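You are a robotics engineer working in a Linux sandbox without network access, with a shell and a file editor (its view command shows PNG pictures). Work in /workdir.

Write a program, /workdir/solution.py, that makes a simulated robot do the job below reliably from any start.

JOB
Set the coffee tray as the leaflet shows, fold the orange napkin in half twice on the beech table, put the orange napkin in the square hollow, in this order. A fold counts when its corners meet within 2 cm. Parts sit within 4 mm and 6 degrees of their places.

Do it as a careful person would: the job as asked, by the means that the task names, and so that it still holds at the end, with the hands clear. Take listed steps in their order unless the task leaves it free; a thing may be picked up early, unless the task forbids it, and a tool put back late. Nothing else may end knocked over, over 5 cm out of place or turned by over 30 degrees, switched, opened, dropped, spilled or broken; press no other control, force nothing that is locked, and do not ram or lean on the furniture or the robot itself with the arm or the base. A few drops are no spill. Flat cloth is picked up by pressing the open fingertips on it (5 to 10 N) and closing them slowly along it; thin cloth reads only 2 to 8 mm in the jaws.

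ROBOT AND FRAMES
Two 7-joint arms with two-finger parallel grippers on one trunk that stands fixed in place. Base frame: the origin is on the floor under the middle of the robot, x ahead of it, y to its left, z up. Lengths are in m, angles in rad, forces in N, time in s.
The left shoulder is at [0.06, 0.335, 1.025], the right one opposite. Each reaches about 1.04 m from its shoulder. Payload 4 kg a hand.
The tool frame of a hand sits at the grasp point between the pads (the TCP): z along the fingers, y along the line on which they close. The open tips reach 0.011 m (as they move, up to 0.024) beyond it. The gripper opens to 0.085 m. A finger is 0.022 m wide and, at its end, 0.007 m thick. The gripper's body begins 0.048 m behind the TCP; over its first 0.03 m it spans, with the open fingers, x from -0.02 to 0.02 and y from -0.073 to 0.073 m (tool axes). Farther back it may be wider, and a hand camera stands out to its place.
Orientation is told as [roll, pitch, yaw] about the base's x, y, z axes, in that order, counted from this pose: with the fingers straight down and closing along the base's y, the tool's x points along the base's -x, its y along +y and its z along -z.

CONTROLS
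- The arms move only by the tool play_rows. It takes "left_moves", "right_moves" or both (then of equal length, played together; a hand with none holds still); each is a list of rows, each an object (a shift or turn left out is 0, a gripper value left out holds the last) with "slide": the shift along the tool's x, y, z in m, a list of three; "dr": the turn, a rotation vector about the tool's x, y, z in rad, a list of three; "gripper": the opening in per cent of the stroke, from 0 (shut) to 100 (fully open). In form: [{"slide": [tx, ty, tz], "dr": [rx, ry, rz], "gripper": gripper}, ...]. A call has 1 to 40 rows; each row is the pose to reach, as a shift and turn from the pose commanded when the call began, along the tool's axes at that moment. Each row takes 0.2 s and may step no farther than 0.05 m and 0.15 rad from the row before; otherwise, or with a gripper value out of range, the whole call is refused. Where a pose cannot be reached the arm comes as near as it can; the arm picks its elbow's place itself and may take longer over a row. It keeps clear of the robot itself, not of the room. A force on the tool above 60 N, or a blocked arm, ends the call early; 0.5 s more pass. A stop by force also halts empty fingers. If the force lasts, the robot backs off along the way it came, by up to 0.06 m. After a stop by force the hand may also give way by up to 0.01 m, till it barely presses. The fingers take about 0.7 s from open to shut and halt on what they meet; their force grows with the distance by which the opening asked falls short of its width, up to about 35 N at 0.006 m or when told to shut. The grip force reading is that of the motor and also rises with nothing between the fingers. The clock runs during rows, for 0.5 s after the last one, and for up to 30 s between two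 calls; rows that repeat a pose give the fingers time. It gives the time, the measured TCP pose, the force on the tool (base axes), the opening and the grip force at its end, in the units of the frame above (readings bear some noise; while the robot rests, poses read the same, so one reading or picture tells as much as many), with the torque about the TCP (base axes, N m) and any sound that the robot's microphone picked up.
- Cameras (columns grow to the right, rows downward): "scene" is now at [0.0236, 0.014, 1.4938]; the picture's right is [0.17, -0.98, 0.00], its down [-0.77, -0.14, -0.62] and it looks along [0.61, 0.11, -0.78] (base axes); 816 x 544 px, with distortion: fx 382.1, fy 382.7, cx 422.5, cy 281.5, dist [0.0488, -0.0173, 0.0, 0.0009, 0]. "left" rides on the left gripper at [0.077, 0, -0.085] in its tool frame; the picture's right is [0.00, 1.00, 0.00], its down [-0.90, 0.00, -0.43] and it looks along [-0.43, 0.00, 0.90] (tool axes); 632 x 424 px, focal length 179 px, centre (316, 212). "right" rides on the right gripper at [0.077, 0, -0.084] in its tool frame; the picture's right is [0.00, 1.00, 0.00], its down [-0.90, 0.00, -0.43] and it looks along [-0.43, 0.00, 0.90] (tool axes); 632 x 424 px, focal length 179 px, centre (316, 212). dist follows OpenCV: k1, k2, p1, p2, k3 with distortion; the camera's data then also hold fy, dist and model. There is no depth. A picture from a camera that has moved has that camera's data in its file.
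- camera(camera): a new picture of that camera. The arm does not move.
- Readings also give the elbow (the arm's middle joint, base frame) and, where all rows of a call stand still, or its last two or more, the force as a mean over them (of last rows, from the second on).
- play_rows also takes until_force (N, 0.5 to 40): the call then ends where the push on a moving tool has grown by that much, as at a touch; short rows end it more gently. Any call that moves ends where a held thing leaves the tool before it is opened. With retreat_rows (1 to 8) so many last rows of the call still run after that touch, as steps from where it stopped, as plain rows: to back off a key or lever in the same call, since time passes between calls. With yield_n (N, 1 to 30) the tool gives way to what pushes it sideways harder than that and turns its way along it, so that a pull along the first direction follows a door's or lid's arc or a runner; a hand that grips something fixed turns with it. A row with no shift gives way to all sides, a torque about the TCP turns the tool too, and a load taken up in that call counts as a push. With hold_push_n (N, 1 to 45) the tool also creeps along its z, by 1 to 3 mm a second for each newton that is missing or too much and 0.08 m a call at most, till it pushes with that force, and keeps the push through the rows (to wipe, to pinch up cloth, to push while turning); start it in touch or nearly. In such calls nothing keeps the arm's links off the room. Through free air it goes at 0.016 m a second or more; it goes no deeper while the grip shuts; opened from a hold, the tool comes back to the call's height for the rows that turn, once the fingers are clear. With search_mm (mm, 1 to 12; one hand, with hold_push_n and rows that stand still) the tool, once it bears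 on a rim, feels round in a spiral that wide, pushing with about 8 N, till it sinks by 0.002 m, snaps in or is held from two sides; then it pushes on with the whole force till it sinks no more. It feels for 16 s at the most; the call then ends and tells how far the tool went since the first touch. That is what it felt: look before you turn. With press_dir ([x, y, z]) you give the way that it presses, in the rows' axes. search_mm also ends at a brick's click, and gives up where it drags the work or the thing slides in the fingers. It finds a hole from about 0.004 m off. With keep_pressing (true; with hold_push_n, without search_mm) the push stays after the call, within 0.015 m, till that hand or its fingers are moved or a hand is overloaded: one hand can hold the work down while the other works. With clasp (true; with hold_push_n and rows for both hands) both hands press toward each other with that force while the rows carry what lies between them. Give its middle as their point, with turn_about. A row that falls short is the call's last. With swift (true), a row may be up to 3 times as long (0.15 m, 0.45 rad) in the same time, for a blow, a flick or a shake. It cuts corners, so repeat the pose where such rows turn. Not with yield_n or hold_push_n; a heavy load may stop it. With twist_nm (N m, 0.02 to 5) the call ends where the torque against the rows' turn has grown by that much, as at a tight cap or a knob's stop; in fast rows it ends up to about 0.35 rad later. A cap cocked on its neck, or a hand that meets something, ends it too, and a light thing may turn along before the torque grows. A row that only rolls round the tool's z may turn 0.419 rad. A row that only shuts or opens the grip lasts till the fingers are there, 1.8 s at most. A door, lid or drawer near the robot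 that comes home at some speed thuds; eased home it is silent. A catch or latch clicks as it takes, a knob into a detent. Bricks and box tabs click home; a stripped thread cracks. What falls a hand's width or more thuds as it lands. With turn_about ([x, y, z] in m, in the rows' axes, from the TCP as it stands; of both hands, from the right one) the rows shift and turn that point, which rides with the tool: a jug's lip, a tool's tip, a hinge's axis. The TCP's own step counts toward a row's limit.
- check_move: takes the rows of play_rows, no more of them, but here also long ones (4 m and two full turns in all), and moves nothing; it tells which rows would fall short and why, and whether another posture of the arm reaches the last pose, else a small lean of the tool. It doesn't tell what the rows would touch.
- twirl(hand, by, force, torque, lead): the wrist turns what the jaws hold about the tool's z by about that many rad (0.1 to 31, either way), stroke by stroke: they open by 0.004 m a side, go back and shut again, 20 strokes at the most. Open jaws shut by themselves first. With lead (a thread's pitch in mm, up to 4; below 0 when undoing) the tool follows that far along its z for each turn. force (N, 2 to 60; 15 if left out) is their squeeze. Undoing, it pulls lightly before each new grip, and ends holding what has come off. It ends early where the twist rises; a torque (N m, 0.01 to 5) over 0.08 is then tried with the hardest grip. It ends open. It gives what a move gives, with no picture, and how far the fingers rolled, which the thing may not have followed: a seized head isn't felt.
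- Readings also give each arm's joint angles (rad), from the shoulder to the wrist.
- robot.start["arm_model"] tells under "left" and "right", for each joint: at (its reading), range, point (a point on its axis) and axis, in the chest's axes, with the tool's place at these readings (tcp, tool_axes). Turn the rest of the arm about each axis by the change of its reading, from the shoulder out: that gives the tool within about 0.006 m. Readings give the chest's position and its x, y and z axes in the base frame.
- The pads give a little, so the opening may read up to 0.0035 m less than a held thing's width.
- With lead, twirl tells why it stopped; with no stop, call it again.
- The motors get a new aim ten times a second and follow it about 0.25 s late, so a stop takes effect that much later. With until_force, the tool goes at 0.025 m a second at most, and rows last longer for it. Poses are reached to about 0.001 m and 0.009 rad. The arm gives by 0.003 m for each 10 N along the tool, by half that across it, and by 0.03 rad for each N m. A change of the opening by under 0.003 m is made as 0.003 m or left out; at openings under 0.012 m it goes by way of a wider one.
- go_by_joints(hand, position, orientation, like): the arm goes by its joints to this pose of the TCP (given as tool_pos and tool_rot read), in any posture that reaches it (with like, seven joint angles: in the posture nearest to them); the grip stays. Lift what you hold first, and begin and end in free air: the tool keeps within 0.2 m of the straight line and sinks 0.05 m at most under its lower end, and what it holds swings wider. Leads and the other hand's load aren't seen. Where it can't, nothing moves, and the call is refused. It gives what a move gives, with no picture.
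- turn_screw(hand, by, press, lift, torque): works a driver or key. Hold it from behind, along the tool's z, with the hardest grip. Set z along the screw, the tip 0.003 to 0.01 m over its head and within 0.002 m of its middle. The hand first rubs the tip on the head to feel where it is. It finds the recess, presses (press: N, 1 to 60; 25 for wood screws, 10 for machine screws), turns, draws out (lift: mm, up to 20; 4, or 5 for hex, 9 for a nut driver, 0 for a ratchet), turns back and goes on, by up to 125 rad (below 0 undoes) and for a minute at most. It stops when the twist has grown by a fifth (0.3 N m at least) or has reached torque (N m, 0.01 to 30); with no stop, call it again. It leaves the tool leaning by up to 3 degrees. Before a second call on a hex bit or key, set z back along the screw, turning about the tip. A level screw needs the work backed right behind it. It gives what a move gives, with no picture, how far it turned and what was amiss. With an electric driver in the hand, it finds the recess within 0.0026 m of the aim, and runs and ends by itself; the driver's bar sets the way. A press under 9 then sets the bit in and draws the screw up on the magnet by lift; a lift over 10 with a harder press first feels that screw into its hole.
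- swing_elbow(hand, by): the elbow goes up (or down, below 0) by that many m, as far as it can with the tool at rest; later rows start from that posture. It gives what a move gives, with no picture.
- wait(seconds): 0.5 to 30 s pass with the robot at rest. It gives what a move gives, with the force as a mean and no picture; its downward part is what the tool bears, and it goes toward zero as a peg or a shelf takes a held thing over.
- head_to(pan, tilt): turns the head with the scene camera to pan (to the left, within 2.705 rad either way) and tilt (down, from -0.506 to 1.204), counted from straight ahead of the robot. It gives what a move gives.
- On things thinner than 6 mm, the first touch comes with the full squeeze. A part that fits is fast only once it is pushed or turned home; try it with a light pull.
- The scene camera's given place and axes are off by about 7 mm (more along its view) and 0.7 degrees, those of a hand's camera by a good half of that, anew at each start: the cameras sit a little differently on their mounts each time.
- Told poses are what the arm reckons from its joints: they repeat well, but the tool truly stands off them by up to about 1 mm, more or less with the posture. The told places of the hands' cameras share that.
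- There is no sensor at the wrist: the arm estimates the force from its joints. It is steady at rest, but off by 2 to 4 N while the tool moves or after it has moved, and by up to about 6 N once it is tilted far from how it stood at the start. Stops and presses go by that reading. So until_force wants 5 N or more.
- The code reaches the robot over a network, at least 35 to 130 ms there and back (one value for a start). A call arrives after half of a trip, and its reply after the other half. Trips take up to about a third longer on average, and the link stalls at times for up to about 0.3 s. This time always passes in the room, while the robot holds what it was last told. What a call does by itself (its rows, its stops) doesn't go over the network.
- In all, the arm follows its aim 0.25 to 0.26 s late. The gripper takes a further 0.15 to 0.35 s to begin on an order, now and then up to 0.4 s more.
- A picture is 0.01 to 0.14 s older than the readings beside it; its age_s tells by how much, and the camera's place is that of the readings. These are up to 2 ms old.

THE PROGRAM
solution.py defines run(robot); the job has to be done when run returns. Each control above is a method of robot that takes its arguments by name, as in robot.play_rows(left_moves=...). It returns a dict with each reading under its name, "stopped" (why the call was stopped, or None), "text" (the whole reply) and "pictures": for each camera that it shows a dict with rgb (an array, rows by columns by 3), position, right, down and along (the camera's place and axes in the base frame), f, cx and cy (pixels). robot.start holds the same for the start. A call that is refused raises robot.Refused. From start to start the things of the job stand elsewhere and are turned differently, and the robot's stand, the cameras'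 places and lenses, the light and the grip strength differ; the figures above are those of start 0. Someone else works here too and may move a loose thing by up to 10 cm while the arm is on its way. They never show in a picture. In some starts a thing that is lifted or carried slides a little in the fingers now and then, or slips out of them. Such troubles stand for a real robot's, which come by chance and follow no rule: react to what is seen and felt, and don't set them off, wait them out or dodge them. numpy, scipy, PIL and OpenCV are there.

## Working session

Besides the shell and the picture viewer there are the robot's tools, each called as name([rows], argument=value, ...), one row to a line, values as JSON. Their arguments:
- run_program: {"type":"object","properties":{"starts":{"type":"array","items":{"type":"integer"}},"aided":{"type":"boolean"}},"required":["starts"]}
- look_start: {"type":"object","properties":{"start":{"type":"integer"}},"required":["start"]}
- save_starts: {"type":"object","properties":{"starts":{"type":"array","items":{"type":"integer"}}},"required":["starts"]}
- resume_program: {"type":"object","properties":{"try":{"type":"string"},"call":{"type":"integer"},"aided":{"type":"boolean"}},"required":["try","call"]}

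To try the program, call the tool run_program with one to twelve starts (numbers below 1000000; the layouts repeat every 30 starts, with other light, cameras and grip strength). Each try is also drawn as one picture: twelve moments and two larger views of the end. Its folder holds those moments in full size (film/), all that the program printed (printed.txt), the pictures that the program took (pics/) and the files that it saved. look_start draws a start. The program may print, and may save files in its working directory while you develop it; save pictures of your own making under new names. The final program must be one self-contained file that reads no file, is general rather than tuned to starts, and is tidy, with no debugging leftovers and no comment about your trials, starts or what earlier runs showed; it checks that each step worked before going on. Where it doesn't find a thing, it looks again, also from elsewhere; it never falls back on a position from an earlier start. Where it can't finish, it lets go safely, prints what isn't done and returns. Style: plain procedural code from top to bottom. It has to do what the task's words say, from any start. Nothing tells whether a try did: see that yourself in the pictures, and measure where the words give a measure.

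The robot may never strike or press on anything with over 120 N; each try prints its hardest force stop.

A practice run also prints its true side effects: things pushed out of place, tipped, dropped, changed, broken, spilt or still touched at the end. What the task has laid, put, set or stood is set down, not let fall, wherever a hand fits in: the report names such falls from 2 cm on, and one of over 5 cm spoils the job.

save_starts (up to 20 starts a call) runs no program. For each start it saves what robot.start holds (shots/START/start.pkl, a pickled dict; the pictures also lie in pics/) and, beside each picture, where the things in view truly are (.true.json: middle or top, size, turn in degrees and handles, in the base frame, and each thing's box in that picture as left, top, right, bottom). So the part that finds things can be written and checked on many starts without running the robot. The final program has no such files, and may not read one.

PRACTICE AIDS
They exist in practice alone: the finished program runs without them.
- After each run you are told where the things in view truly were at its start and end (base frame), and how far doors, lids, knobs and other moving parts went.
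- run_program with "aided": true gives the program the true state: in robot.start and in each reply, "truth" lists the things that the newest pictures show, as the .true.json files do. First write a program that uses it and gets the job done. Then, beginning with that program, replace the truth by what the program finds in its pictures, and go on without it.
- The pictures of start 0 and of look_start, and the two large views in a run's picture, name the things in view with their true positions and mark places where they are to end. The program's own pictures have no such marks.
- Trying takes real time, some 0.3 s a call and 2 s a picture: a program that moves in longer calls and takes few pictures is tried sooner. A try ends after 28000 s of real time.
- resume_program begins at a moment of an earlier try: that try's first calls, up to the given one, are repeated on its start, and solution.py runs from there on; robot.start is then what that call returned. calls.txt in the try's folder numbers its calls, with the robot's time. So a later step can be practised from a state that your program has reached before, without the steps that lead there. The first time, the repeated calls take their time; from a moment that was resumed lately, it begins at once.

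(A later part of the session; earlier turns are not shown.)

View /workdir/tmp/a.jpg

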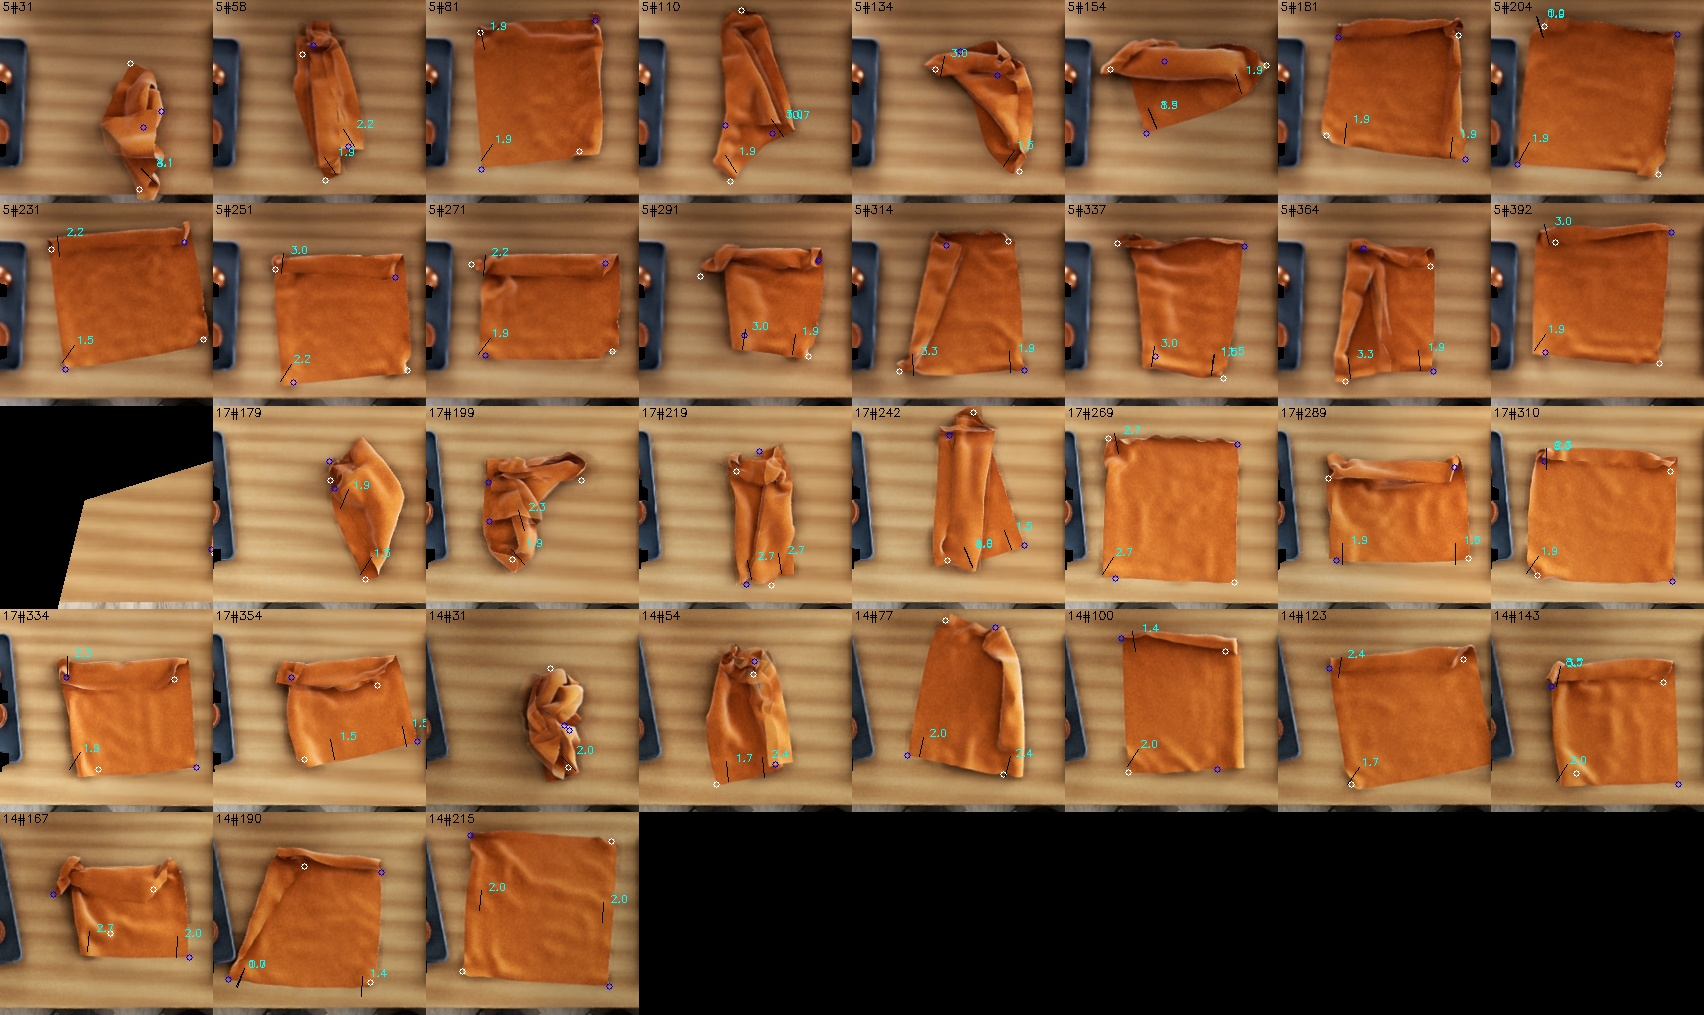

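```bash
cd /workdir; ls; ls src tmp | head -120; cat mk.sh; wc -l src/*.py
```

```text
mk.sh
pics
runs
shots
solution.py
src
start0
tmp
src:
a_core.py
b_things.py
c_parts.py
d_napkin.py
w_run.py
x1.py
x2.py
x3.py
x4.py
x5.py
x6.py
x7.py
x8.py
x9.py
x_lib.py
z_dev.py

tmp:
a.jpg
a.png
b.jpg
b.png
c.jpg
cal.py
cal2.py
col.py
d_016.py
d_017.py
dev.py
fake.py
joblib.py
jobs.out
jobs.txt
lg.sh
mm.py
mont.py
mz.py
o.txt
prof.py
raw.py
res.sh
sheet.py
sheet0.jpg
sheet1.jpg
sheet2.jpg
sheet3.jpg
src_011
src_015
steps.py
strip.py
strip2.py
t1.py
t10.py
t11.py
t12.py
t13.py
t14.py
t15.py
t16.py
t17.py
t18.py
t19.py
t2.py
t20.py
t21.py
t22.py
t23.py
t24.py
t3.py
t30.py
t31.py
t4.py
t5.py
t6.py
t7.py
t8.py
t9.py
tints.pkl
tips.py
top.py
zoom.py
#!/bin/bash
# mk.sh [extra files]: practice build;  mk.sh final: the plain program
cd /workdir
if [ "$1" = final ]; then cat src/[a-w]_*.py | grep -v 'world\["score"\]' > solution.py; else cat src/[a-w]_*.py "$@" src/z_dev.py > solution.py; fi
python3 -c "import ast;ast.parse(open('solution.py').read())" && wc -l solution.py
   382 src/a_core.py
   333 src/b_things.py
   441 src/c_parts.py
   369 src/d_napkin.py
    10 src/w_run.py
    17 src/x1.py
    26 src/x2.py
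    38 src/x3.py
    33 src/x4.py
    26 src/x5.py
    55 src/x6.py
    45 src/x7.py
    30 src/x8.py
    22 src/x9.py
   116 src/x_lib.py
    69 src/z_dev.py
  2012 total
```

```bash
cd /workdir; cat src/d_napkin.py
```

```text
# ---------------------------------------------------------------- handling cloth

NAPKIN_SIDE = 0.29
PINCH_OPENING = 0.04
OVERHANG = 0.023
AHEAD, LEFTWARD = LEVEL[:2]
INWARD = {"left": -np.pi / 2, "right": np.pi / 2}


def heading_of(vector):
    return np.arctan2(vector[1], vector[0])


def in_lane(x, y, z):
    """A point with its y counted from the middle of the free lane between the trays."""
    left = placed(world["blue tray"], rectangle(BLUE_TRAY_SIZE)[0])[:, 1].min()
    right = placed(world["tray"], rectangle(TRAY_SIZE)[0])[:, 1].max()
    return np.array([x, y + (left + right) / 2 + 0.01, z])


def fingertips(hand):
    position, axes = pose(hand)
    return position + tip_length(0.0) * axes[:, 2]


def holding():
    return [hand for hand in HANDS if 0.001 < width(hand) < 0.015]


def tip_pose(hand, tip, axes):
    """The pose that has the shut fingertips at this point, leaning as much more as the reach needs."""
    hinge = direction(bearing(hand, tip) - np.pi / 2)
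    for angle in sorted(np.arange(-20, 45) * 0.03, key=abs):
        leaned = turn(angle * hinge) @ axes
        position = tip - tip_length(0.0) * leaned[:, 2] + 0.011 * abs(leaned[2, 0]) * UP
        if reaches(hand, position, leaned):
            break
    cloud = around(position, obstacles())
    while clearance(position, leaned, PINCH_OPENING, cloud[cloud[:, 2] > 0.02], 0.02) < 0.015:
        position = position + 0.005 * UP
    return position, leaned


def lead(ways, axes, speed):
    """Lead the fingertips through their lists of points. Tells whether they all still hold cloth."""
    move({hand: [tip_pose(hand, tip, axes[hand]) for tip in ways[hand]] for hand in ways}, speed)
    return all(hand in holding() for hand in ways)


def tilt_for(span):
    """How far the hands lean apart so that their cameras have room when their tips are this far apart."""
    return np.interp(span, [0.08, 0.22], [0.7, 0.3])


def pinch_pose(hand, spot, heading, tilt, others):
    """A pose with both fingertips level on the spot, as near to this heading and tilt as reach and room allow."""
    cloud, choices = around(spot, obstacles()), []
    cloud = cloud[cloud[:, 2] > spot[2] + 0.001]
    body = np.vstack([grid(*np.linspace(*box, 4).T).reshape(-1, 3) for box in gripper_boxes(PINCH_OPENING)])
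    bodies = np.vstack([np.zeros((0, 3))] + [placed(other, body) for other in others])
    for twist, lean in itertools.product(np.arange(-1.8, 1.9, 0.1), np.arange(0.0, 0.75, 0.1)):
        axes = tool_axes(heading + twist, lean)
        position = spot - tip_length(0.0) * axes[:, 2] + (0.003 + 0.011 * abs(axes[2, 0])) * UP
        if (reaches(hand, position, axes) and reaches(hand, position + 0.07 * UP, axes)
                and clearance(position, axes, PINCH_OPENING, bodies, 0.03) > 0.025):
            room = clearance(position, axes, PINCH_OPENING, cloud, 0.008)
            if room > 0.002:
                choices.append(((position, axes), 300 * room - abs(twist) - 8 * (lean - tilt) ** 2))
    return best_of(choices)[0]


def plan_pinch(spots, headings, tilt=0.3):
    """Poses for pinching at these spots at once, or None."""
    poses = {}
    for hand in sorted(spots, key=lambda hand: -np.linalg.norm(spots[hand] - shoulder(hand))):
        spot = at_height(spots[hand], ground_height(spots[hand]))
        poses[hand] = pinch_pose(hand, spot, headings[hand], tilt, list(poses.values()))
        if poses[hand] is None:
            return None
    return poses


def pinch(poses, opening=PINCH_OPENING, creep=0.0):
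    """Press the open fingertips on the cloth, shut them slowly and lift a little. Tells whether all hold cloth."""
    if not poses:
        return False
    hands = list(poses)
    if len(hands) == 1:
        make_room(hands[0], in_lane(0.2, -0.1 * SIDE[hands[0]], 0.0))
    move({hand: [(pose(hand)[0], axes), (position + 0.07 * UP, axes)] for hand, (position, axes) in poses.items()},
         opening=opening)
    for wider in (0.0, 0.004, 0.008):
        move({hand: [poses[hand]] for hand in hands}, 0.12)
        play({hand: [{"gripper": 100 * share * (opening + wider) / STROKE, "slide": [0, creep * (1 - share) * opening / 2, 0]}
                     for share in ((1, 1, 1, 0.8, 0.6, 0.4, 0.2, 0) if not creep else (1, 1, *np.linspace(1, 0, 13)))] for hand in hands}, hold_push_n=7)
        move({hand: [(pose(hand)[0] + z * UP, pose(hand)[1]) for z in (0.002, 0.003, 0.003, 0.004, 0.018)]
              for hand in hands}, 0.05, opening=0.0)
        hands = [hand for hand in hands if not 0.001 < width(hand) < 0.007]
        if not hands:
            return True
        grip(hands, [opening + wider + 0.004])
    release(poses)
    return False


def release(hands, sweep=np.zeros(3)):
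    """Let go, brush the pinched ridge over if asked to, and rise."""
    grip(hands, [PINCH_OPENING / 2, PINCH_OPENING])
    move({hand: [(pose(hand)[0] + sweep + z * UP, pose(hand)[1]) for z in (0.0, 0.06)] for hand in hands},
         0.1, opening=PINCH_OPENING)


def stance():
    """For the hands that hold cloth: their axes when they stand side by side, and how far apart they are."""
    hands = holding()
    if len(hands) < 2:
        return {hand: tool_axes(0.7 * INWARD[hand], 0.3) for hand in hands}, 0.06
    across = fingertips("left") - fingertips("right")
    span, axes = np.linalg.norm(across), {}
    for hand in hands:
        skew = wrap(heading_of(pose(hand)[1][:, 0]) + np.pi / 2 - heading_of(across) - INWARD[hand])
        axes[hand] = tool_axes(INWARD[hand] + np.clip(skew, -1.0, 1.0), tilt_for(span), INWARD[hand])
    return axes, span


def abreast(axes, span, *stations):
    """Lead the hands side by side through these places (x, z) of the lane."""
    return lead({hand: [in_lane(x, span / 2 * SIDE[hand], z) for x, z in stations] for hand in axes}, axes, 0.17)


def stretch(span):
    """Move the hands apart till the cloth between them is taut. Gives the span at which it is just slack."""
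    more = max(0.275 - span, 0.002) / 2
    move({hand: [(pose(hand)[0] + more * SIDE[hand] * LEFTWARD, pose(hand)[1])] for hand in HANDS},
         0.02, until_force=6)
    grip(HANDS, [0.0])
    return max(span, np.linalg.norm(fingertips("left") - fingertips("right")) - 0.012)


def draw_out(taut=False):
    """Let the napkin hang from the hands, draw it over the table's edge till it all lies on top, and lay it down."""
    axes, span = stance()
    if len(axes) == 1:
        free = OTHER[holding()[0]]
        move({free: route(free, *rest_pose(free))}, opening=PINCH_OPENING)
    if not axes:
        return release(HANDS)
    shift(axes, 0.08 * UP)
    held = abreast(axes, span, (0.1, 0.2), (0.05, 0.32))
    if held and len(axes) == 2 and not taut:
        span = stretch(span)
        axes = {hand: turn((tilt_for(span) - np.arccos(-axes[hand][2, 2])) * -SIDE[hand] * AHEAD) @ axes[hand] for hand in HANDS}
    top, x = np.hypot(NAPKIN_SIDE, NAPKIN_SIDE - span) + 0.02, 0.2
    held = len(holding()) == len(axes) and abreast(axes, span, (0.04, top), (-0.07, top), (-0.07, 0.12))
    while held and x < 0.45:
        held = abreast(axes, span, (min(x, 0.31), 0.12 + max(x - 0.31, 0.0)))
        front = napkin_outline([look(holding()[0])])[:, 0].min() if held else 0.0
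        if front > 0.025:
            break
        x += 0.06 if front < 0.005 else 0.04 - front
    if not held:
        return draw_out()
    abreast(axes, span, (min(x + 0.06, 0.33), 0.012))
    release(axes)


# ---------------------------------------------------------------- seeing cloth

def napkin_outline(views, z=0.003):
    """The outline of the largest orange patch, as it would lie at this height."""
    points = table_grid(0.0015, z)
    mask = (tint_map(views, "napkin", points) > 0.5).astype(np.uint8)
    mask = cv2.morphologyEx(mask, cv2.MORPH_OPEN, np.ones((3, 3)))
    mask = cv2.morphologyEx(mask, cv2.MORPH_CLOSE, cv2.getStructuringElement(cv2.MORPH_ELLIPSE, (11, 11)))
    contours = cv2.findContours(mask, cv2.RETR_EXTERNAL, cv2.CHAIN_APPROX_NONE)[0]
    columns, rows = max(contours, key=cv2.contourArea, default=np.zeros((1, 1, 2), int))[:, 0].T
    return points[rows, columns] * [1, 1, 0]


def see_napkin(z=0.003):
    """Raise both hands to where their cameras see the whole lane, and give the napkin's outline."""
    poses = {hand: tip_pose(hand, in_lane(0.15, 0.19 * SIDE[hand], 0.19), tool_axes(INWARD[hand], 0.35))
             for hand in HANDS}
    for _ in range(3):
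        if not move({hand: route(hand, *poses[hand]) for hand in HANDS}, opening=PINCH_OPENING):
            break
    return napkin_outline([look(hand) for hand in HANDS], z)


def area_share(outline):
    return cv2.contourArea(outline[:, :2].astype(np.float32)) / NAPKIN_SIDE ** 2


def just_inside(outline, point):
    """A spot on the cloth beside this point of its outline, clear of the table's edge."""
    contour = outline[:, :2].astype(np.float32)
    ways = [way for way in ring(36) if cv2.pointPolygonTest(contour, (point + 0.025 * way)[:2], False) > 0]
    return np.maximum(point + 0.024 * unit(sum(ways, np.zeros(3))), [0.04, -1.0, 0.0])


def corners_of(outline):
    """The corners of an oblong outline (near right, far right, far left, near left), and how blunt each is."""
    angle = np.radians((cv2.minAreaRect(outline[:, :2].astype(np.float32))[2] + 45) % 90 - 45)
    corners = []
    for quarter in (-2, -1, 0, 1):
        sides = np.array([direction(angle + (quarter + step) * np.pi / 2) for step in (0, 1)])
        tip = outline[(outline @ sides.sum(0)).argmax()]
        corners.append((outline[np.linalg.norm(outline - tip, axis=1) < 0.03] @ sides.T).max(0) @ sides)
    return np.array(corners), cKDTree(outline).query(corners)[0]


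def near_corners(outline):
    """The two corners toward the robot, if the napkin lies open with a whole edge between them."""
    (right, _, _, left), blunt = corners_of(outline)
    world["score"] = np.linalg.norm(left - right), blunt, area_share(outline)
    if abs(np.linalg.norm(left - right) - NAPKIN_SIDE) < 0.016 and blunt[[0, 3]].max() < 0.012 and area_share(outline) > 0.6:
        return {"left": left, "right": right}


def likely_edges(outline):
    """Pairs of points that may lie on one edge of the napkin, the likeliest first: tips with a straight run between."""
    points = outline[::4]
    arms = [unit(np.roll(points, step, 0) - points) for step in (-4, 4)]
    angle = np.arctan2(np.cross(*arms)[:, 2], (arms[0] * arms[1]).sum(1)) % (2 * np.pi)
    bunched = np.clip(points[:, 0] - points[:, 0].max() + 0.07, 0.0, None)
    worth = 0.1 * np.clip(np.pi - angle, -0.5, 1.5) - 0.5 * points[:, 0] - 1.5 * bunched
    choices = []
    for first, count in itertools.product(range(len(points)), range(12, len(points) // 2)):
        run = np.arange(first, first + count) % len(points)
        ends = points[run[[0, -1]]]
        chord = np.linalg.norm(ends[1] - ends[0])
        if 0.1 < chord < NAPKIN_SIDE + 0.02:
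            bend = np.abs(np.cross(points[run] - ends[0], unit(ends[1] - ends[0]))).max()
            choices.append((ends, 0.6 * chord + worth[run[[0, -1]]].sum() - 2.5 * bend))
    edges = []
    while choices and len(edges) < 3:
        edges.append(best_of(choices)[0])
        choices = [choice for choice in choices if np.abs(choice[0] - edges[-1]).max() > 0.03]
    return edges


# ---------------------------------------------------------------- opening and folding the napkin

def lift_by_tip(outline):
    """Hang the napkin from the tip that points at the robot, and lay it down again."""
    spot = just_inside(outline, outline[outline[:, 0].argmin()])
    hand = nearer_hand(spot)
    if pinch(plan_pinch({hand: spot}, {hand: 0.5 * INWARD[hand]})):
        draw_out()


def lift_by_edge(outline):
    """Hang the napkin from what looks like an edge, and lay it down more open than it was.

    An oblong that is too narrow has a strip turned in along a side; hung by a side, it lets that strip fall.
    """
    corners, edges = corners_of(outline)[0], likely_edges(outline)
    box = np.prod(cv2.minAreaRect(outline[:, :2].astype(np.float32))[1]) / NAPKIN_SIDE ** 2
    if area_share(outline) > max(0.84 * box, 0.38):
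        edges = [corners[2:], corners[:2]] + edges
    for edge in edges:
        spots = sorted((just_inside(outline, end) for end in edge), key=lambda spot: -spot[1] - 0.2 * spot[0] * np.sign(edge[:, 1].mean()))
        across = spots[0] - spots[1]
        skew = np.clip(heading_of(across) - np.pi / 2, -0.6, 0.6)
        poses = plan_pinch(dict(zip(HANDS, spots)), {hand: INWARD[hand] + skew for hand in HANDS}, tilt_for(max(across[1], abs(across[0]) - 0.08)))
        if poses:
            return pinch(poses) and draw_out()
    lift_by_tip(outline)


def pinch_sides(corners, depth, inset, toe=0.0, opening=PINCH_OPENING):
    """Pinch both sides of the open napkin so far from its near edge."""
    across = unit(corners["left"] - corners["right"])
    spots = {hand: corners[hand] + depth * np.cross(across, UP) - inset * SIDE[hand] * across for hand in HANDS}
    return pinch(plan_pinch(spots, {hand: heading_of(-SIDE[hand] * across) + toe * SIDE[hand] for hand in HANDS}), opening)


def turn_over(corners):
    if pinch_sides(corners, 0.02, 0.02, 0.8, 0.036):
        draw_out(taut=True)
        return True


def edge_axes(pitch, lean=0.0):
    """Tool axes that close across the table's edge; the fingers point ahead by pitch and to the left by lean."""
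    return turn(-pitch * LEFTWARD) @ tool_axes(np.pi / 2, lean)


def scoop(hand, y, axes):
    """Grip all the layers that hang over the table's edge here, with one finger from below."""
    across, wide = axes[:, 1] * np.sign(axes[2, 1]), 0.05 / abs(axes[2, 1])

    def position(x, z, opening):
        return np.array([x - 0.011 * abs(axes[0, 0]), y, z]) + opening / 2 * across - tip_length(opening) * axes[:, 2]

    move({hand: [(position(x, z, wide), axes) for x, z in ((-0.03, 0.05), (-0.04, -0.032))]}, opening=wide)
    move({hand: [(position(-0.004, z, wide), axes) for z in (-0.032, -0.032, 0.003)]}, 0.07)
    here, frame = pose(hand)
    play({hand: [{"slide": ((position(-0.003, 0.003, opening) - here) @ frame).tolist(), "gripper": 100 * opening / STROKE}
                 for opening in np.linspace(wide, 0.0, 13)[1:]]})
    return hand in holding()


def fold_once(corners):
    """Lift the napkin by its middle line, so that its halves hang together, and lay them down; keep hold of it."""
    return (pinch_sides(corners, NAPKIN_SIDE / 2 - 0.001, 0.02)
            and abreast(*stance(), (0.17, 0.18), (-0.06, 0.18), (-0.06, 0.05), (0.12, 0.04), (0.16, 0.008)))


def fold_again(outline):
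    """Lay the open edge out over the table's edge, take both left corners there, and carry that end to the right."""
    right, _, _, left = corners_of(outline)[0]
    axes, ways = stance()[0], {}
    for hand, corner in zip(HANDS, (left, right)):
        x, y, _ = fingertips(hand) - (corner[0] + OVERHANG) * AHEAD
        ways[hand] = np.array([(0.08, y, 0.15), (-0.05, y, 0.15), (-0.05, y, 0.05), (x - 0.04, y, 0.035), (x, y, 0.008)])
    if not lead(ways, axes, 0.17):
        return False
    release(["right"], 0.04 * AHEAD)
    move({"right": [(in_lane(-0.03, -0.06, 0.12), edge_axes(0.9))]})
    if not scoop("right", left[1] - 0.014, edge_axes(0.9)):
        return False
    paths = {hand: [] for hand in HANDS}
    for share in np.linspace(0, 1, 9)[1:]:
        axes = {"left": tool_axes(np.pi * (share - 0.5), 0.3, -np.pi / 2 - 0.9 * share),
                "right": tool_axes(np.pi * (0.5 - share), np.interp(share, [0, 0.6, 1], [0.9, 0.7, 0.45]), 0.0)}
        for hand in HANDS:
            tip = fingertips(hand)
            tip += [0.0, share * (left[1] + right[1] - 2 * tip[1]), 0.11 * np.sin(np.pi * share) + 0.005 * share]
            paths[hand].append(tip_pose(hand, tip, axes[hand]))
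    move(paths, 0.15)
    held = len(holding()) == 2
    let_slide("right")
    release(["left"], 0.04 * AHEAD)
    return held


def let_slide(*hands):
    """Open a little and draw the fingers back from under the edge that they held."""
    grip(hands, [0.01, 0.02])
    move({hand: [(pose(hand)[0] - 0.015 * AHEAD - length * pose(hand)[1][:, 2], pose(hand)[1]) for length in (0.02, 0.06)]
          for hand in hands}, 0.1, opening=0.02)


def see_folded():
    """The outline of the napkin that lies folded twice in the right half of the lane."""
    move({hand: [tip_pose(hand, in_lane(0.09, y, 0.18), tool_axes(np.pi / 2, tilt))]
          for hand, y, tilt in (("left", -0.08, 0.0), ("right", -0.24, 0.4))}, opening=PINCH_OPENING)
    return napkin_outline([look("left")], 0.005)


def put_napkin(outline):
    """Take all layers at both ends of the near edge, and lay the napkin in the square hollow from the back."""
    near = outline[np.abs(outline[:, 0] - 0.012) < 0.012, 1]
    if not scoop("left", near.max() - 0.016, edge_axes(0.75)):
        return False
    lead({"left": [fingertips("left") + 0.005 * UP]}, {"left": edge_axes(0.1, -0.3)}, 0.1)
    if not scoop("right", near.min() + 0.015, edge_axes(0.9, 0.22)):
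        return False
    tips = {hand: fingertips(hand) for hand in HANDS}
    half = (tips["left"][1] - tips["right"][1]) / 2
    axes = {"left": world["tray"][1] @ edge_axes(0.15, -0.3), "right": world["tray"][1] @ edge_axes(0.7, 0.25)}
    ways = {hand: [tips[hand] + [0.07, 0.0, 0.1], tips[hand] + [0.11, 0.0, 0.17],
                   *placed(world["tray"], SQUARE_MIDDLE + [(x, half * SIDE[hand], z) for x, z in V["way"]])] for hand in HANDS}
    held = lead(ways, axes, 0.12)
    let_slide(*HANDS)
    return held
```

```bash
cd /workdir; cat src/a_core.py; cat src/x7.py
```

```text
"""Set the coffee tray, fold the napkin in half twice and put it in the square hollow.

Once the table is found, all places are given in its frame: x runs from its front
edge to the back, y to the left and z up from its top.
"""
import itertools

import cv2
import numpy as np
from scipy.ndimage import map_coordinates, maximum_filter
from scipy.optimize import least_squares
from scipy.spatial import cKDTree
from scipy.spatial.transform import Rotation

HANDS = ("left", "right")
OTHER = {"left": "right", "right": "left"}
SIDE = {"left": 1.0, "right": -1.0}
UP = np.array([0.0, 0.0, 1.0])
STROKE = 0.085
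WRIST_TO_TCP = 0.3095
WRIST_REACH = 0.72
CAMERA_IN_TOOL = np.array([0.077, 0.0, -0.085])

# What is known in this run: the robot, its last readings, the frame, the cameras' mounts, the things.
world = {}


# ---------------------------------------------------------------- geometry

def unit(vector):
    return vector / np.maximum(np.linalg.norm(vector, axis=-1, keepdims=True), 1e-9)


def turn(vector):
    return Rotation.from_rotvec(vector).as_matrix()


def wrap(angle):
    return (angle + np.pi) % (2 * np.pi) - np.pi


def direction(angle):
    return np.array([np.cos(angle), np.sin(angle), 0.0])


def at_height(point, z):
    return np.array([point[0], point[1], z])


def grid(*ranges):
    return np.stack(np.meshgrid(*ranges, indexing="ij"), -1)


def tool_axes(heading, tilt, lean=None):
    """Tool axes with the camera toward heading and the fingers tilted toward lean (or heading)."""
    lean = heading if lean is None else lean
    return turn(tilt * direction(lean - np.pi / 2)) @ turn(heading * UP) @ np.diag([1.0, -1.0, -1.0])


def tip_length(opening):
    """How far the fingertips reach beyond the TCP; they swing forward as they close."""
    return 0.0243 - 0.057 + np.sqrt(0.057 ** 2 - (opening / 2 - 0.006) ** 2)


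def gripper_boxes(opening):
    """The gripper as boxes (low corner, high corner) in the tool frame."""
    half, tip = opening / 2, tip_length(opening)
    boxes = [((-0.011, half, tip - 0.009), (0.011, half + 0.0075, tip)),
             ((-0.011, half, tip - 0.038), (0.011, half + 0.012, tip - 0.009)),
             ((-0.016, half, tip - 0.055), (0.016, half + 0.031, tip - 0.038))]
    for a, b in ((0.0, 0.33), (0.33, 0.67), (0.67, 1.0)):
        inner = min(half + (0.008 - half) * t for t in (a, b))
        outer = max(half + 0.033 + (0.036 - half) * t for t in (a, b))
        boxes.append(((-0.02, inner, tip - 0.055 - 0.04 * b), (0.02, outer, tip - 0.055 - 0.04 * a)))
    boxes += [((low[0], -high[1], low[2]), (high[0], -low[1], high[2])) for low, high in boxes]
    boxes += [((-0.015, -0.025, -0.095), (0.015, 0.025, -0.046)),
              ((-0.02, -0.07, -0.098), (0.02, 0.07, -0.07)),
              ((-0.04, -0.04, -0.26), (0.04, 0.04, -0.093)),
              ((-0.057, -0.019, -0.12), (-0.03, 0.019, -0.077)),
              ((0.06, -0.018, -0.12), (0.101, 0.018, -0.079)),
              ((0.03, -0.048, -0.165), (0.085, 0.048, -0.133))]
    return np.array(boxes)


# ---------------------------------------------------------------- moving

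def to_frame(point):
    return world["axes"].T @ (np.asarray(point, float) - world["origin"])


def shoulder(hand):
    return to_frame([0.06, 0.335 * SIDE[hand], 1.025])


def bearing(hand, point):
    offset = point - shoulder(hand)
    return np.arctan2(offset[1], offset[0])


def pose(hand):
    now = world["now"]
    axes = Rotation.from_euler("xyz", now[hand + "_tool_rot"]).as_matrix() @ np.diag([-1.0, 1.0, -1.0])
    return to_frame(now[hand + "_tool_pos"]), world["axes"].T @ axes


def width(hand):
    return world["now"][hand + "_width"]


def reaches(hand, position, axes):
    return 0.29 < np.linalg.norm(position - WRIST_TO_TCP * axes[:, 2] - shoulder(hand)) < WRIST_REACH


def within_reach(hand, position, axes):
    """The axes, leaned away from the shoulder or toward it by as little as brings the position in reach."""
    hinge = direction(bearing(hand, position) - np.pi / 2)
    leaned = (turn(angle * hinge) @ axes for angle in sorted(np.arange(-30, 31) * 0.03, key=abs))
    return next((choice for choice in leaned if reaches(hand, position, choice)), axes)


def winding(hand):
    """About how far the wrist has turned the camera to the left from the far side of the hand."""
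    return -SIDE[hand] * world["now"][hand + "_joint angles"][6]


def pose_numbers(hand, position, axes, wound=0.0):
    """A pose as position, lean and spin; the spin is counted the way that the wrist can turn."""
    side = np.cross(-UP, axes[:, 2])
    lean = unit(side) * np.arctan2(np.linalg.norm(side), -axes[2, 2])
    level = turn(-lean) @ axes[:, 0]
    middle = bearing(hand, position) + wound
    return np.r_[position, lean, middle + wrap(np.arctan2(level[1], level[0]) - middle)]


def numbers_pose(numbers):
    return numbers[:3], turn(numbers[3:6]) @ tool_axes(numbers[6], 0.0)


def play(rows, **options):
    moves = {hand + "_moves": rows[hand] for hand in rows}
    world["now"] = world["robot"].play_rows(**moves, **options)
    return world["now"]["stopped"]


def move(paths, speed=0.22, opening=None, **options):
    """Lead hands together through their lists of (position, axes). Tells why it stopped, if it did."""
    poses = {hand: [pose(hand)] for hand in paths}
    last = {hand: pose_numbers(hand, *pose(hand), winding(hand)) for hand in paths}
    for goals in zip(*paths.values()):
        ends = {hand: pose_numbers(hand, *goal) for hand, goal in zip(paths, goals)}
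        legs = [ends[hand] - last[hand] for hand in paths]
        count = max(max(np.linalg.norm(leg[:3]) / (0.2 * speed), (np.linalg.norm(leg[3:6]) + abs(leg[6])) / 0.14)
                    for leg in legs)
        for hand in paths:
            poses[hand] += [numbers_pose(step) for step in np.linspace(last[hand], ends[hand], int(count) + 2)[1:]]
        last = ends
    jaws = {} if opening is None else {"gripper": min(100.0, 100 * opening / STROKE)}
    for first in range(0, len(poses[hand]) - 1, 40):
        rows = {}
        for hand in paths:
            start, frame = poses[hand][first]
            rows[hand] = [{"slide": (frame.T @ (p - start)).tolist(),
                           "dr": Rotation.from_matrix(frame.T @ axes).as_rotvec().tolist(), **jaws}
                          for p, axes in poses[hand][first + 1:first + 41]]
        if play(rows, **options):
            break
    return world["now"]["stopped"]


def shift(hands, offset, **options):
    return move({hand: [(pose(hand)[0] + offset, pose(hand)[1])] for hand in hands}, **options)


def grip(hands, openings, **options):
    rows = [{"gripper": float(np.clip(100 * opening / STROKE, 0, 100))} for opening in openings]
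    return play({hand: rows for hand in hands}, **options)


def view_pose(hand, target, distance, heading=None, tilt=0.1):
    """A pose in reach from which the hand's camera sees the target clear of the fingers."""
    lean = bearing(hand, target)
    for change in sorted(np.arange(-12, 24) * 0.05, key=abs):
        axes = tool_axes(lean if heading is None else heading, tilt + change, lean)
        position = target - axes @ (CAMERA_IN_TOOL + distance * np.array([-0.15, 0.0, 0.99]))
        if reaches(hand, position, axes):
            break
    return position, axes


# ---------------------------------------------------------------- pictures

def make_view(camera, picture):
    """A picture with its camera's data as told, in the present frame."""
    u, _, vt = np.linalg.svd(np.column_stack([picture[key] for key in ("right", "down", "along")]))
    view = {"camera": camera, "rgb": picture["rgb"],
            "position": to_frame(picture["position"]), "axes": world["axes"].T @ u @ vt,
            "focal": np.array([picture["f"], picture.get("fy", picture["f"])]),
            "centre": np.array([picture["cx"], picture["cy"]]) - 0.5, "dist": picture.get("dist")}
    if camera in HANDS:
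        view["tool"], view["opening"] = pose(camera), width(camera)
    return view


def remounted(view, mount):
    return {**view, "position": view["position"] + view["axes"] @ mount[:3], "axes": view["axes"] @ turn(mount[3:])}


def project(view, points):
    local = (points - view["position"]) @ view["axes"]
    flat = local[..., :2] / np.maximum(local[..., 2:], 0.004)
    if view["dist"] is not None:
        k1, k2, p1, p2, k3 = view["dist"]
        x, y = flat[..., 0], flat[..., 1]
        r2 = np.minimum(x * x + y * y, 2.5)
        radial = 1 + r2 * (k1 + r2 * (k2 + r2 * k3))
        flat = np.stack([x * radial + 2 * p1 * x * y + p2 * (r2 + 2 * x * x),
                         y * radial + 2 * p2 * x * y + p1 * (r2 + 2 * y * y)], -1)
    return flat * view["focal"] + view["centre"]


def sample(image, pixels):
    """Values of an image at (column, row) places; zero outside it."""
    if image.ndim == 3:
        return np.stack([sample(image[..., i], pixels) for i in range(image.shape[2])], -1)
    return map_coordinates(image, [pixels[..., 1], pixels[..., 0]], np.float32, order=1)


def prepared(view):
    """Add the tints, the colour gradients and the mask of what the hand itself doesn't hide."""
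    free = np.ones(view["rgb"].shape[:2], np.uint8)
    if "tool" in view:
        position, axes = view["tool"]
        for box in gripper_boxes(view["opening"])[:-4]:
            pixels = project(view, position + grid(*box.T).reshape(-1, 3) @ axes.T)
            cv2.fillConvexPoly(free, cv2.convexHull(pixels.round().astype(np.int32)), 0)
    smooth = cv2.GaussianBlur(view["rgb"].astype(np.float32), (0, 0), 0.8).transpose(2, 0, 1)
    red, green, blue = np.log(smooth + 8)
    tint = np.dstack([red - green, green - blue, np.maximum(np.maximum(red, green), blue)])
    red, green, blue = smooth
    colour = np.dstack([(red + green + blue) / 3, 2 * (red - green), 1.5 * (green - blue)])
    level = cv2.GaussianBlur(colour[..., 0], (0, 0), 8)[..., None] + 40
    dx, dy = (cv2.Sobel(colour, -1, *order, scale=0.125) / level for order in ((1, 0), (0, 1)))
    return {**view, "tint": tint, "dx": dx, "dy": dy, "free": cv2.erode(free, np.ones((3, 3), np.uint8))}


def snapshot(camera):
    world["now"] = world["robot"].wait(seconds=0.5)
    return make_view(camera, world["robot"].camera(camera=camera)["pictures"][camera])


def look(camera):
    return prepared(remounted(snapshot(camera), world["mount"][camera]))


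def image_normals(view, points, tangents):
    pixels = project(view, points)
    along = unit(project(view, points + 0.0005 * tangents) - pixels)
    return pixels, along[..., ::-1] * [1, -1]


def edge_strength(view, pixels, normals):
    """How much more the colour changes across than along the outline at these places."""
    dx, dy = sample(view["dx"], pixels), sample(view["dy"], pixels)
    across = np.linalg.norm(dx * normals[..., :1] + dy * normals[..., 1:], axis=-1)
    along = np.linalg.norm(dy * normals[..., :1] - dx * normals[..., 1:], axis=-1)
    return np.maximum(across - 1.5 * along, 0) * (sample(view["free"], pixels) > 0.99)


def outline_score(view, points, tangents):
    """From 0 to 1: how well outlines (the last axis but one runs along each) lie on edges."""
    pixels, normals = image_normals(view, points, tangents)
    strength = edge_strength(view, pixels, normals)
    seen = np.maximum(sample(view["free"], pixels).sum(-1), 0.4 * points.shape[-2])
    return (strength / (strength + 0.03)).sum(-1) / seen


def nearest_edges(view, points, tangents, span):
    """For each outline point: the nearby edge's pixel, its normal, and whether there is one."""
    pixels, normals = image_normals(view, points, tangents)
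    steps = np.arange(-span, span + 0.1, 0.25)
    strength = edge_strength(view, pixels[:, None] + steps[:, None] * normals[:, None], normals[:, None])
    strength = cv2.GaussianBlur(strength, (7, 1), 1.5, borderType=cv2.BORDER_REPLICATE)
    peaks = strength * (strength >= maximum_filter(strength, (1, 3)))
    peaks[:, [0, -1]] = 0
    best = (peaks / (peaks + 0.05) * np.exp(-0.5 * (steps / span) ** 2)).argmax(1)
    return pixels + steps[best, None] * normals, normals, peaks[np.arange(len(best)), best] > 0.012


def fit_outline(views, outline, place, freedom, spans=(3, 2, 1.5)):
    """Settle a body's outline on the edges of the views.

    outline(eye) gives points and tangents in the body's frame, place is (position, axes), and each
    row of freedom is a way (shift, turn) in which it may move, as large as is to be expected.
    Returns the place and the share of the visible outline that lies on edges.
    """
    def moved(amounts):
        step = amounts @ freedom
        return place[0] + step[:3], turn(step[3:]) @ place[1]

    def misses(amounts):
        position, axes = moved(amounts)
        gaps = [((project(view, position + points @ axes.T) - edges) * normals).sum(1)
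                for view, points, edges, normals in matches]
        return np.concatenate(gaps + [0.5 * amounts])

    amounts = np.zeros(len(freedom))
    for span in spans:
        position, axes = moved(amounts)
        matches, seen = [], 0
        for view in views:
            points, tangents = outline(axes.T @ (view["position"] - position))
            edges, normals, found = nearest_edges(view, position + points @ axes.T, tangents @ axes.T, span)
            matches.append((view, points[found], edges[found], normals[found]))
            seen += max(sample(view["free"], project(view, position + points @ axes.T)).sum(), 0.3 * len(points))
        amounts = least_squares(misses, amounts, loss="cauchy", f_scale=span / 3).x
    return moved(amounts), (np.abs(misses(amounts)[:-len(amounts)]) < 1.0).sum() / seen


# ---------------------------------------------------------------- the hand cameras' mounts

def matched_rays(views):
    """Features seen in two of the views: the views' numbers and both rays in camera axes."""
    sift = cv2.SIFT_create(2500, contrastThreshold=0.015, enable_precise_upscale=True)
    features = []
    for view in views:
        keys, marks = sift.detectAndCompute(cv2.cvtColor(view["rgb"], cv2.COLOR_RGB2GRAY), prepared(view)["free"])
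        flat = (np.array([key.pt for key in keys]) - view["centre"]) / view["focal"]
        features.append((np.c_[flat, np.ones(len(flat))], np.sqrt(marks / marks.sum(1, keepdims=True))))
    pairs = []
    for i, j in itertools.combinations(range(len(views)), 2):
        for best, second in cv2.BFMatcher().knnMatch(features[i][1], features[j][1], k=2):
            if best.distance < 0.8 * second.distance:
                pairs.append((i, j, features[i][0][best.queryIdx], features[j][0][best.trainIdx]))
    return [np.array(column) for column in zip(*pairs)]


def pad_edges(view):
    """The two edges of each open pad that stand out against the room, with the way off the pad."""
    position, axes = view["tool"]
    tip, edges = tip_length(view["opening"]), []
    for y in np.array([-1, 1]) * (view["opening"] / 2 + 0.0003):
        edges += [((x, y, tip), (1, 0, 0), (0, 0, 1)) for x in np.linspace(-0.008, 0.009, 14)]
        edges += [((-0.011, y, tip - z), (0, 0, 1), (-1, 0, 0)) for z in np.linspace(0.004, 0.032, 14)]
    points, tangents, outward = np.array(edges, float).transpose(1, 0, 2) @ axes.T
    return position + points, tangents, outward


def find_mount(views):
    """How a camera truly sits on its hand, from features of the room and from its own fingers."""
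    first, second, rays_a, rays_b = matched_rays(views)
    places, frames = (np.array([view[key] for view in views]) for key in ("position", "axes"))
    blend = {**views[-1], "rgb": np.mean([view["rgb"] for view in views], 0)}
    points, tangents, outward = pad_edges(blend)

    def ray_gaps(mount):
        axes, eyes = frames @ turn(mount[3:]), places + frames @ mount[:3]
        a, b = np.einsum("nij,nj->ni", axes[first], rays_a), np.einsum("nij,nj->ni", axes[second], rays_b)
        plane_a, plane_b = np.cross(eyes[second] - eyes[first], a), np.cross(eyes[second] - eyes[first], b)
        slopes = np.c_[np.einsum("nji,nj->ni", axes[second], plane_a)[:, :2],
                       np.einsum("nji,nj->ni", axes[first], plane_b)[:, :2]]
        return blend["focal"][0] * (plane_a * b).sum(1) / np.maximum(np.linalg.norm(slopes, axis=1), 1e-9)

    def all_gaps(mount):
        pads = ((project(remounted(blend, mount), points) - edges) * normals).sum(1)[found]
        return np.r_[ray_gaps(mount)[good], np.tile(pads, 4)]

    mount = np.zeros(6)
    for limit in (10, 3):
        good = np.abs(ray_gaps(mount)) < limit
        mount = least_squares(lambda m: np.r_[ray_gaps(m)[good], m / 0.01], mount,
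                              loss="cauchy", f_scale=limit / 3, x_scale=0.01).x
    near, far = np.arange(-0.003, 0.0031, 0.0005), np.arange(-0.012, 0.0121, 0.0005)
    offsets = grid(near, near, far).reshape(-1, 1, 3) @ blend["tool"][1].T
    grey, view = np.log(blend["rgb"].mean(2) + 20), remounted(blend, mount)
    outside, inside = (sample(grey, project(view, points + offsets + step * outward)) for step in (0.0015, -0.0015))
    mount[:3] -= blend["axes"].T @ offsets[np.minimum(outside - inside, 0.6).sum(1).argmax(), 0]
    blend = {**prepared(blend), "free": np.ones(grey.shape)}
    for limit in (3, 1.5):
        good = np.abs(ray_gaps(mount)) < limit
        edges, normals, found = nearest_edges(remounted(blend, mount), points, tangents, limit)
        mount = least_squares(all_gaps, mount, loss="cauchy", f_scale=limit / 3, x_scale=0.01).x
    return mount, good.sum() > 80 and found.mean() > 0.7


TRACE = 'lift_by_tip lift_by_edge pinch stretch draw_out near_corners turn_over fold_once fold_again put_napkin'.split()
V = {}
def true_corners(): return np.array([to_frame(c) for c in TRUTH['orange napkin']['own_corners']]) * 1000
def result(tag, *extra):
    c = true_corners()[world.get('order', [0, 1, 2, 3])]
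    log('RESULT', tag, c[0].round().astype(int).tolist(), *[(a - b).round().astype(int).tolist() for a, b in ((c[1], c[0]), (c[2], c[3]), (c[3], c[0]))], 'max %d' % max(np.linalg.norm(a - b) for a in c for b in c), 'top %d' % (1000 * TRUTH['orange napkin']['top_z'] - 740), *extra)
def late(): return time.time() - T0 > 2700
def cycle():
    world.pop('order', None); clean = False; moves = ''
    for n in range(16):
        outline = see_napkin()
        corners = near_corners(outline)
        if corners and clean: break
        if n == 15 or late(): log('RESULT spread failed', moves); return
        clean = False
        if corners: clean = turn_over(corners); moves += 'T'
        elif area_share(outline) < 0.25 and not moves.endswith('1'): lift_by_tip(outline); moves += '1'
        else: lift_by_edge(outline); moves += '2'
    log('RESULT spread', moves)
    c = true_corners(); near = np.argsort(c[:, 0]); tr, tl = sorted(near[:2], key=lambda i: c[i, 1]); br, bl = sorted(near[2:], key=lambda i: c[i, 1])
    world['order'] = [bl, tl, tr, br]
    ok = fold_once(corners)
    if not ok: log('RESULT fold1 failed'); return
    outline = see_napkin(); result('fold1', V['turn'])
    ok = fold_again(outline)
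    outline = see_napkin(0.006); result('fold2', ok, V['off'], V['lean'], V['flat'])
    if not ok: return
    ok = put_napkin(outline); outline = napkin_outline([look_at(placed(world['tray'], SQUARE_MIDDLE), 0.25)], 0.015); result('put', ok, V['op3'])
    return outline
def run(robot):
    world.clear()
    world.update(robot=robot, now=robot.start, axes=LEVEL, origin=TABLE_HEIGHT * UP, set={}, heap=np.zeros((0, 3)))
    survey(); world['heap'] = np.zeros((0, 3)); k = layout(robot)
    for rep in range(6):
        V['turn'] = [(0.012, 0.024, 0.0, 0.04), (0.02, 0.02, 0.8, 0.036), (0.003, 0.022, 0.0, 0.036)][(k + rep) % 3]
        V['off'], V['lean'] = [(0.0, 0.0), (0.0, 0.5), (-0.015, 0.5), (-0.015, 0.0)][(k + rep) % 4]
        V['flat'], V['z'], V['op3'] = [(0.0, 0.008, 0.04), (0.0, 0.006, 0.055), (0.55, 0.013, 0.0)][(k // 3 + rep) % 3]
        outline = cycle()
        if late(): return
        if outline is not None and outline[:, 1].mean() < -0.15:
            c = corners_of(outline)[0]
            if not pinch(plan_pinch({'right': c[3] * 0.75 + c[1] * 0.25}, {'right': 0.0})): return
            draw_out()
```

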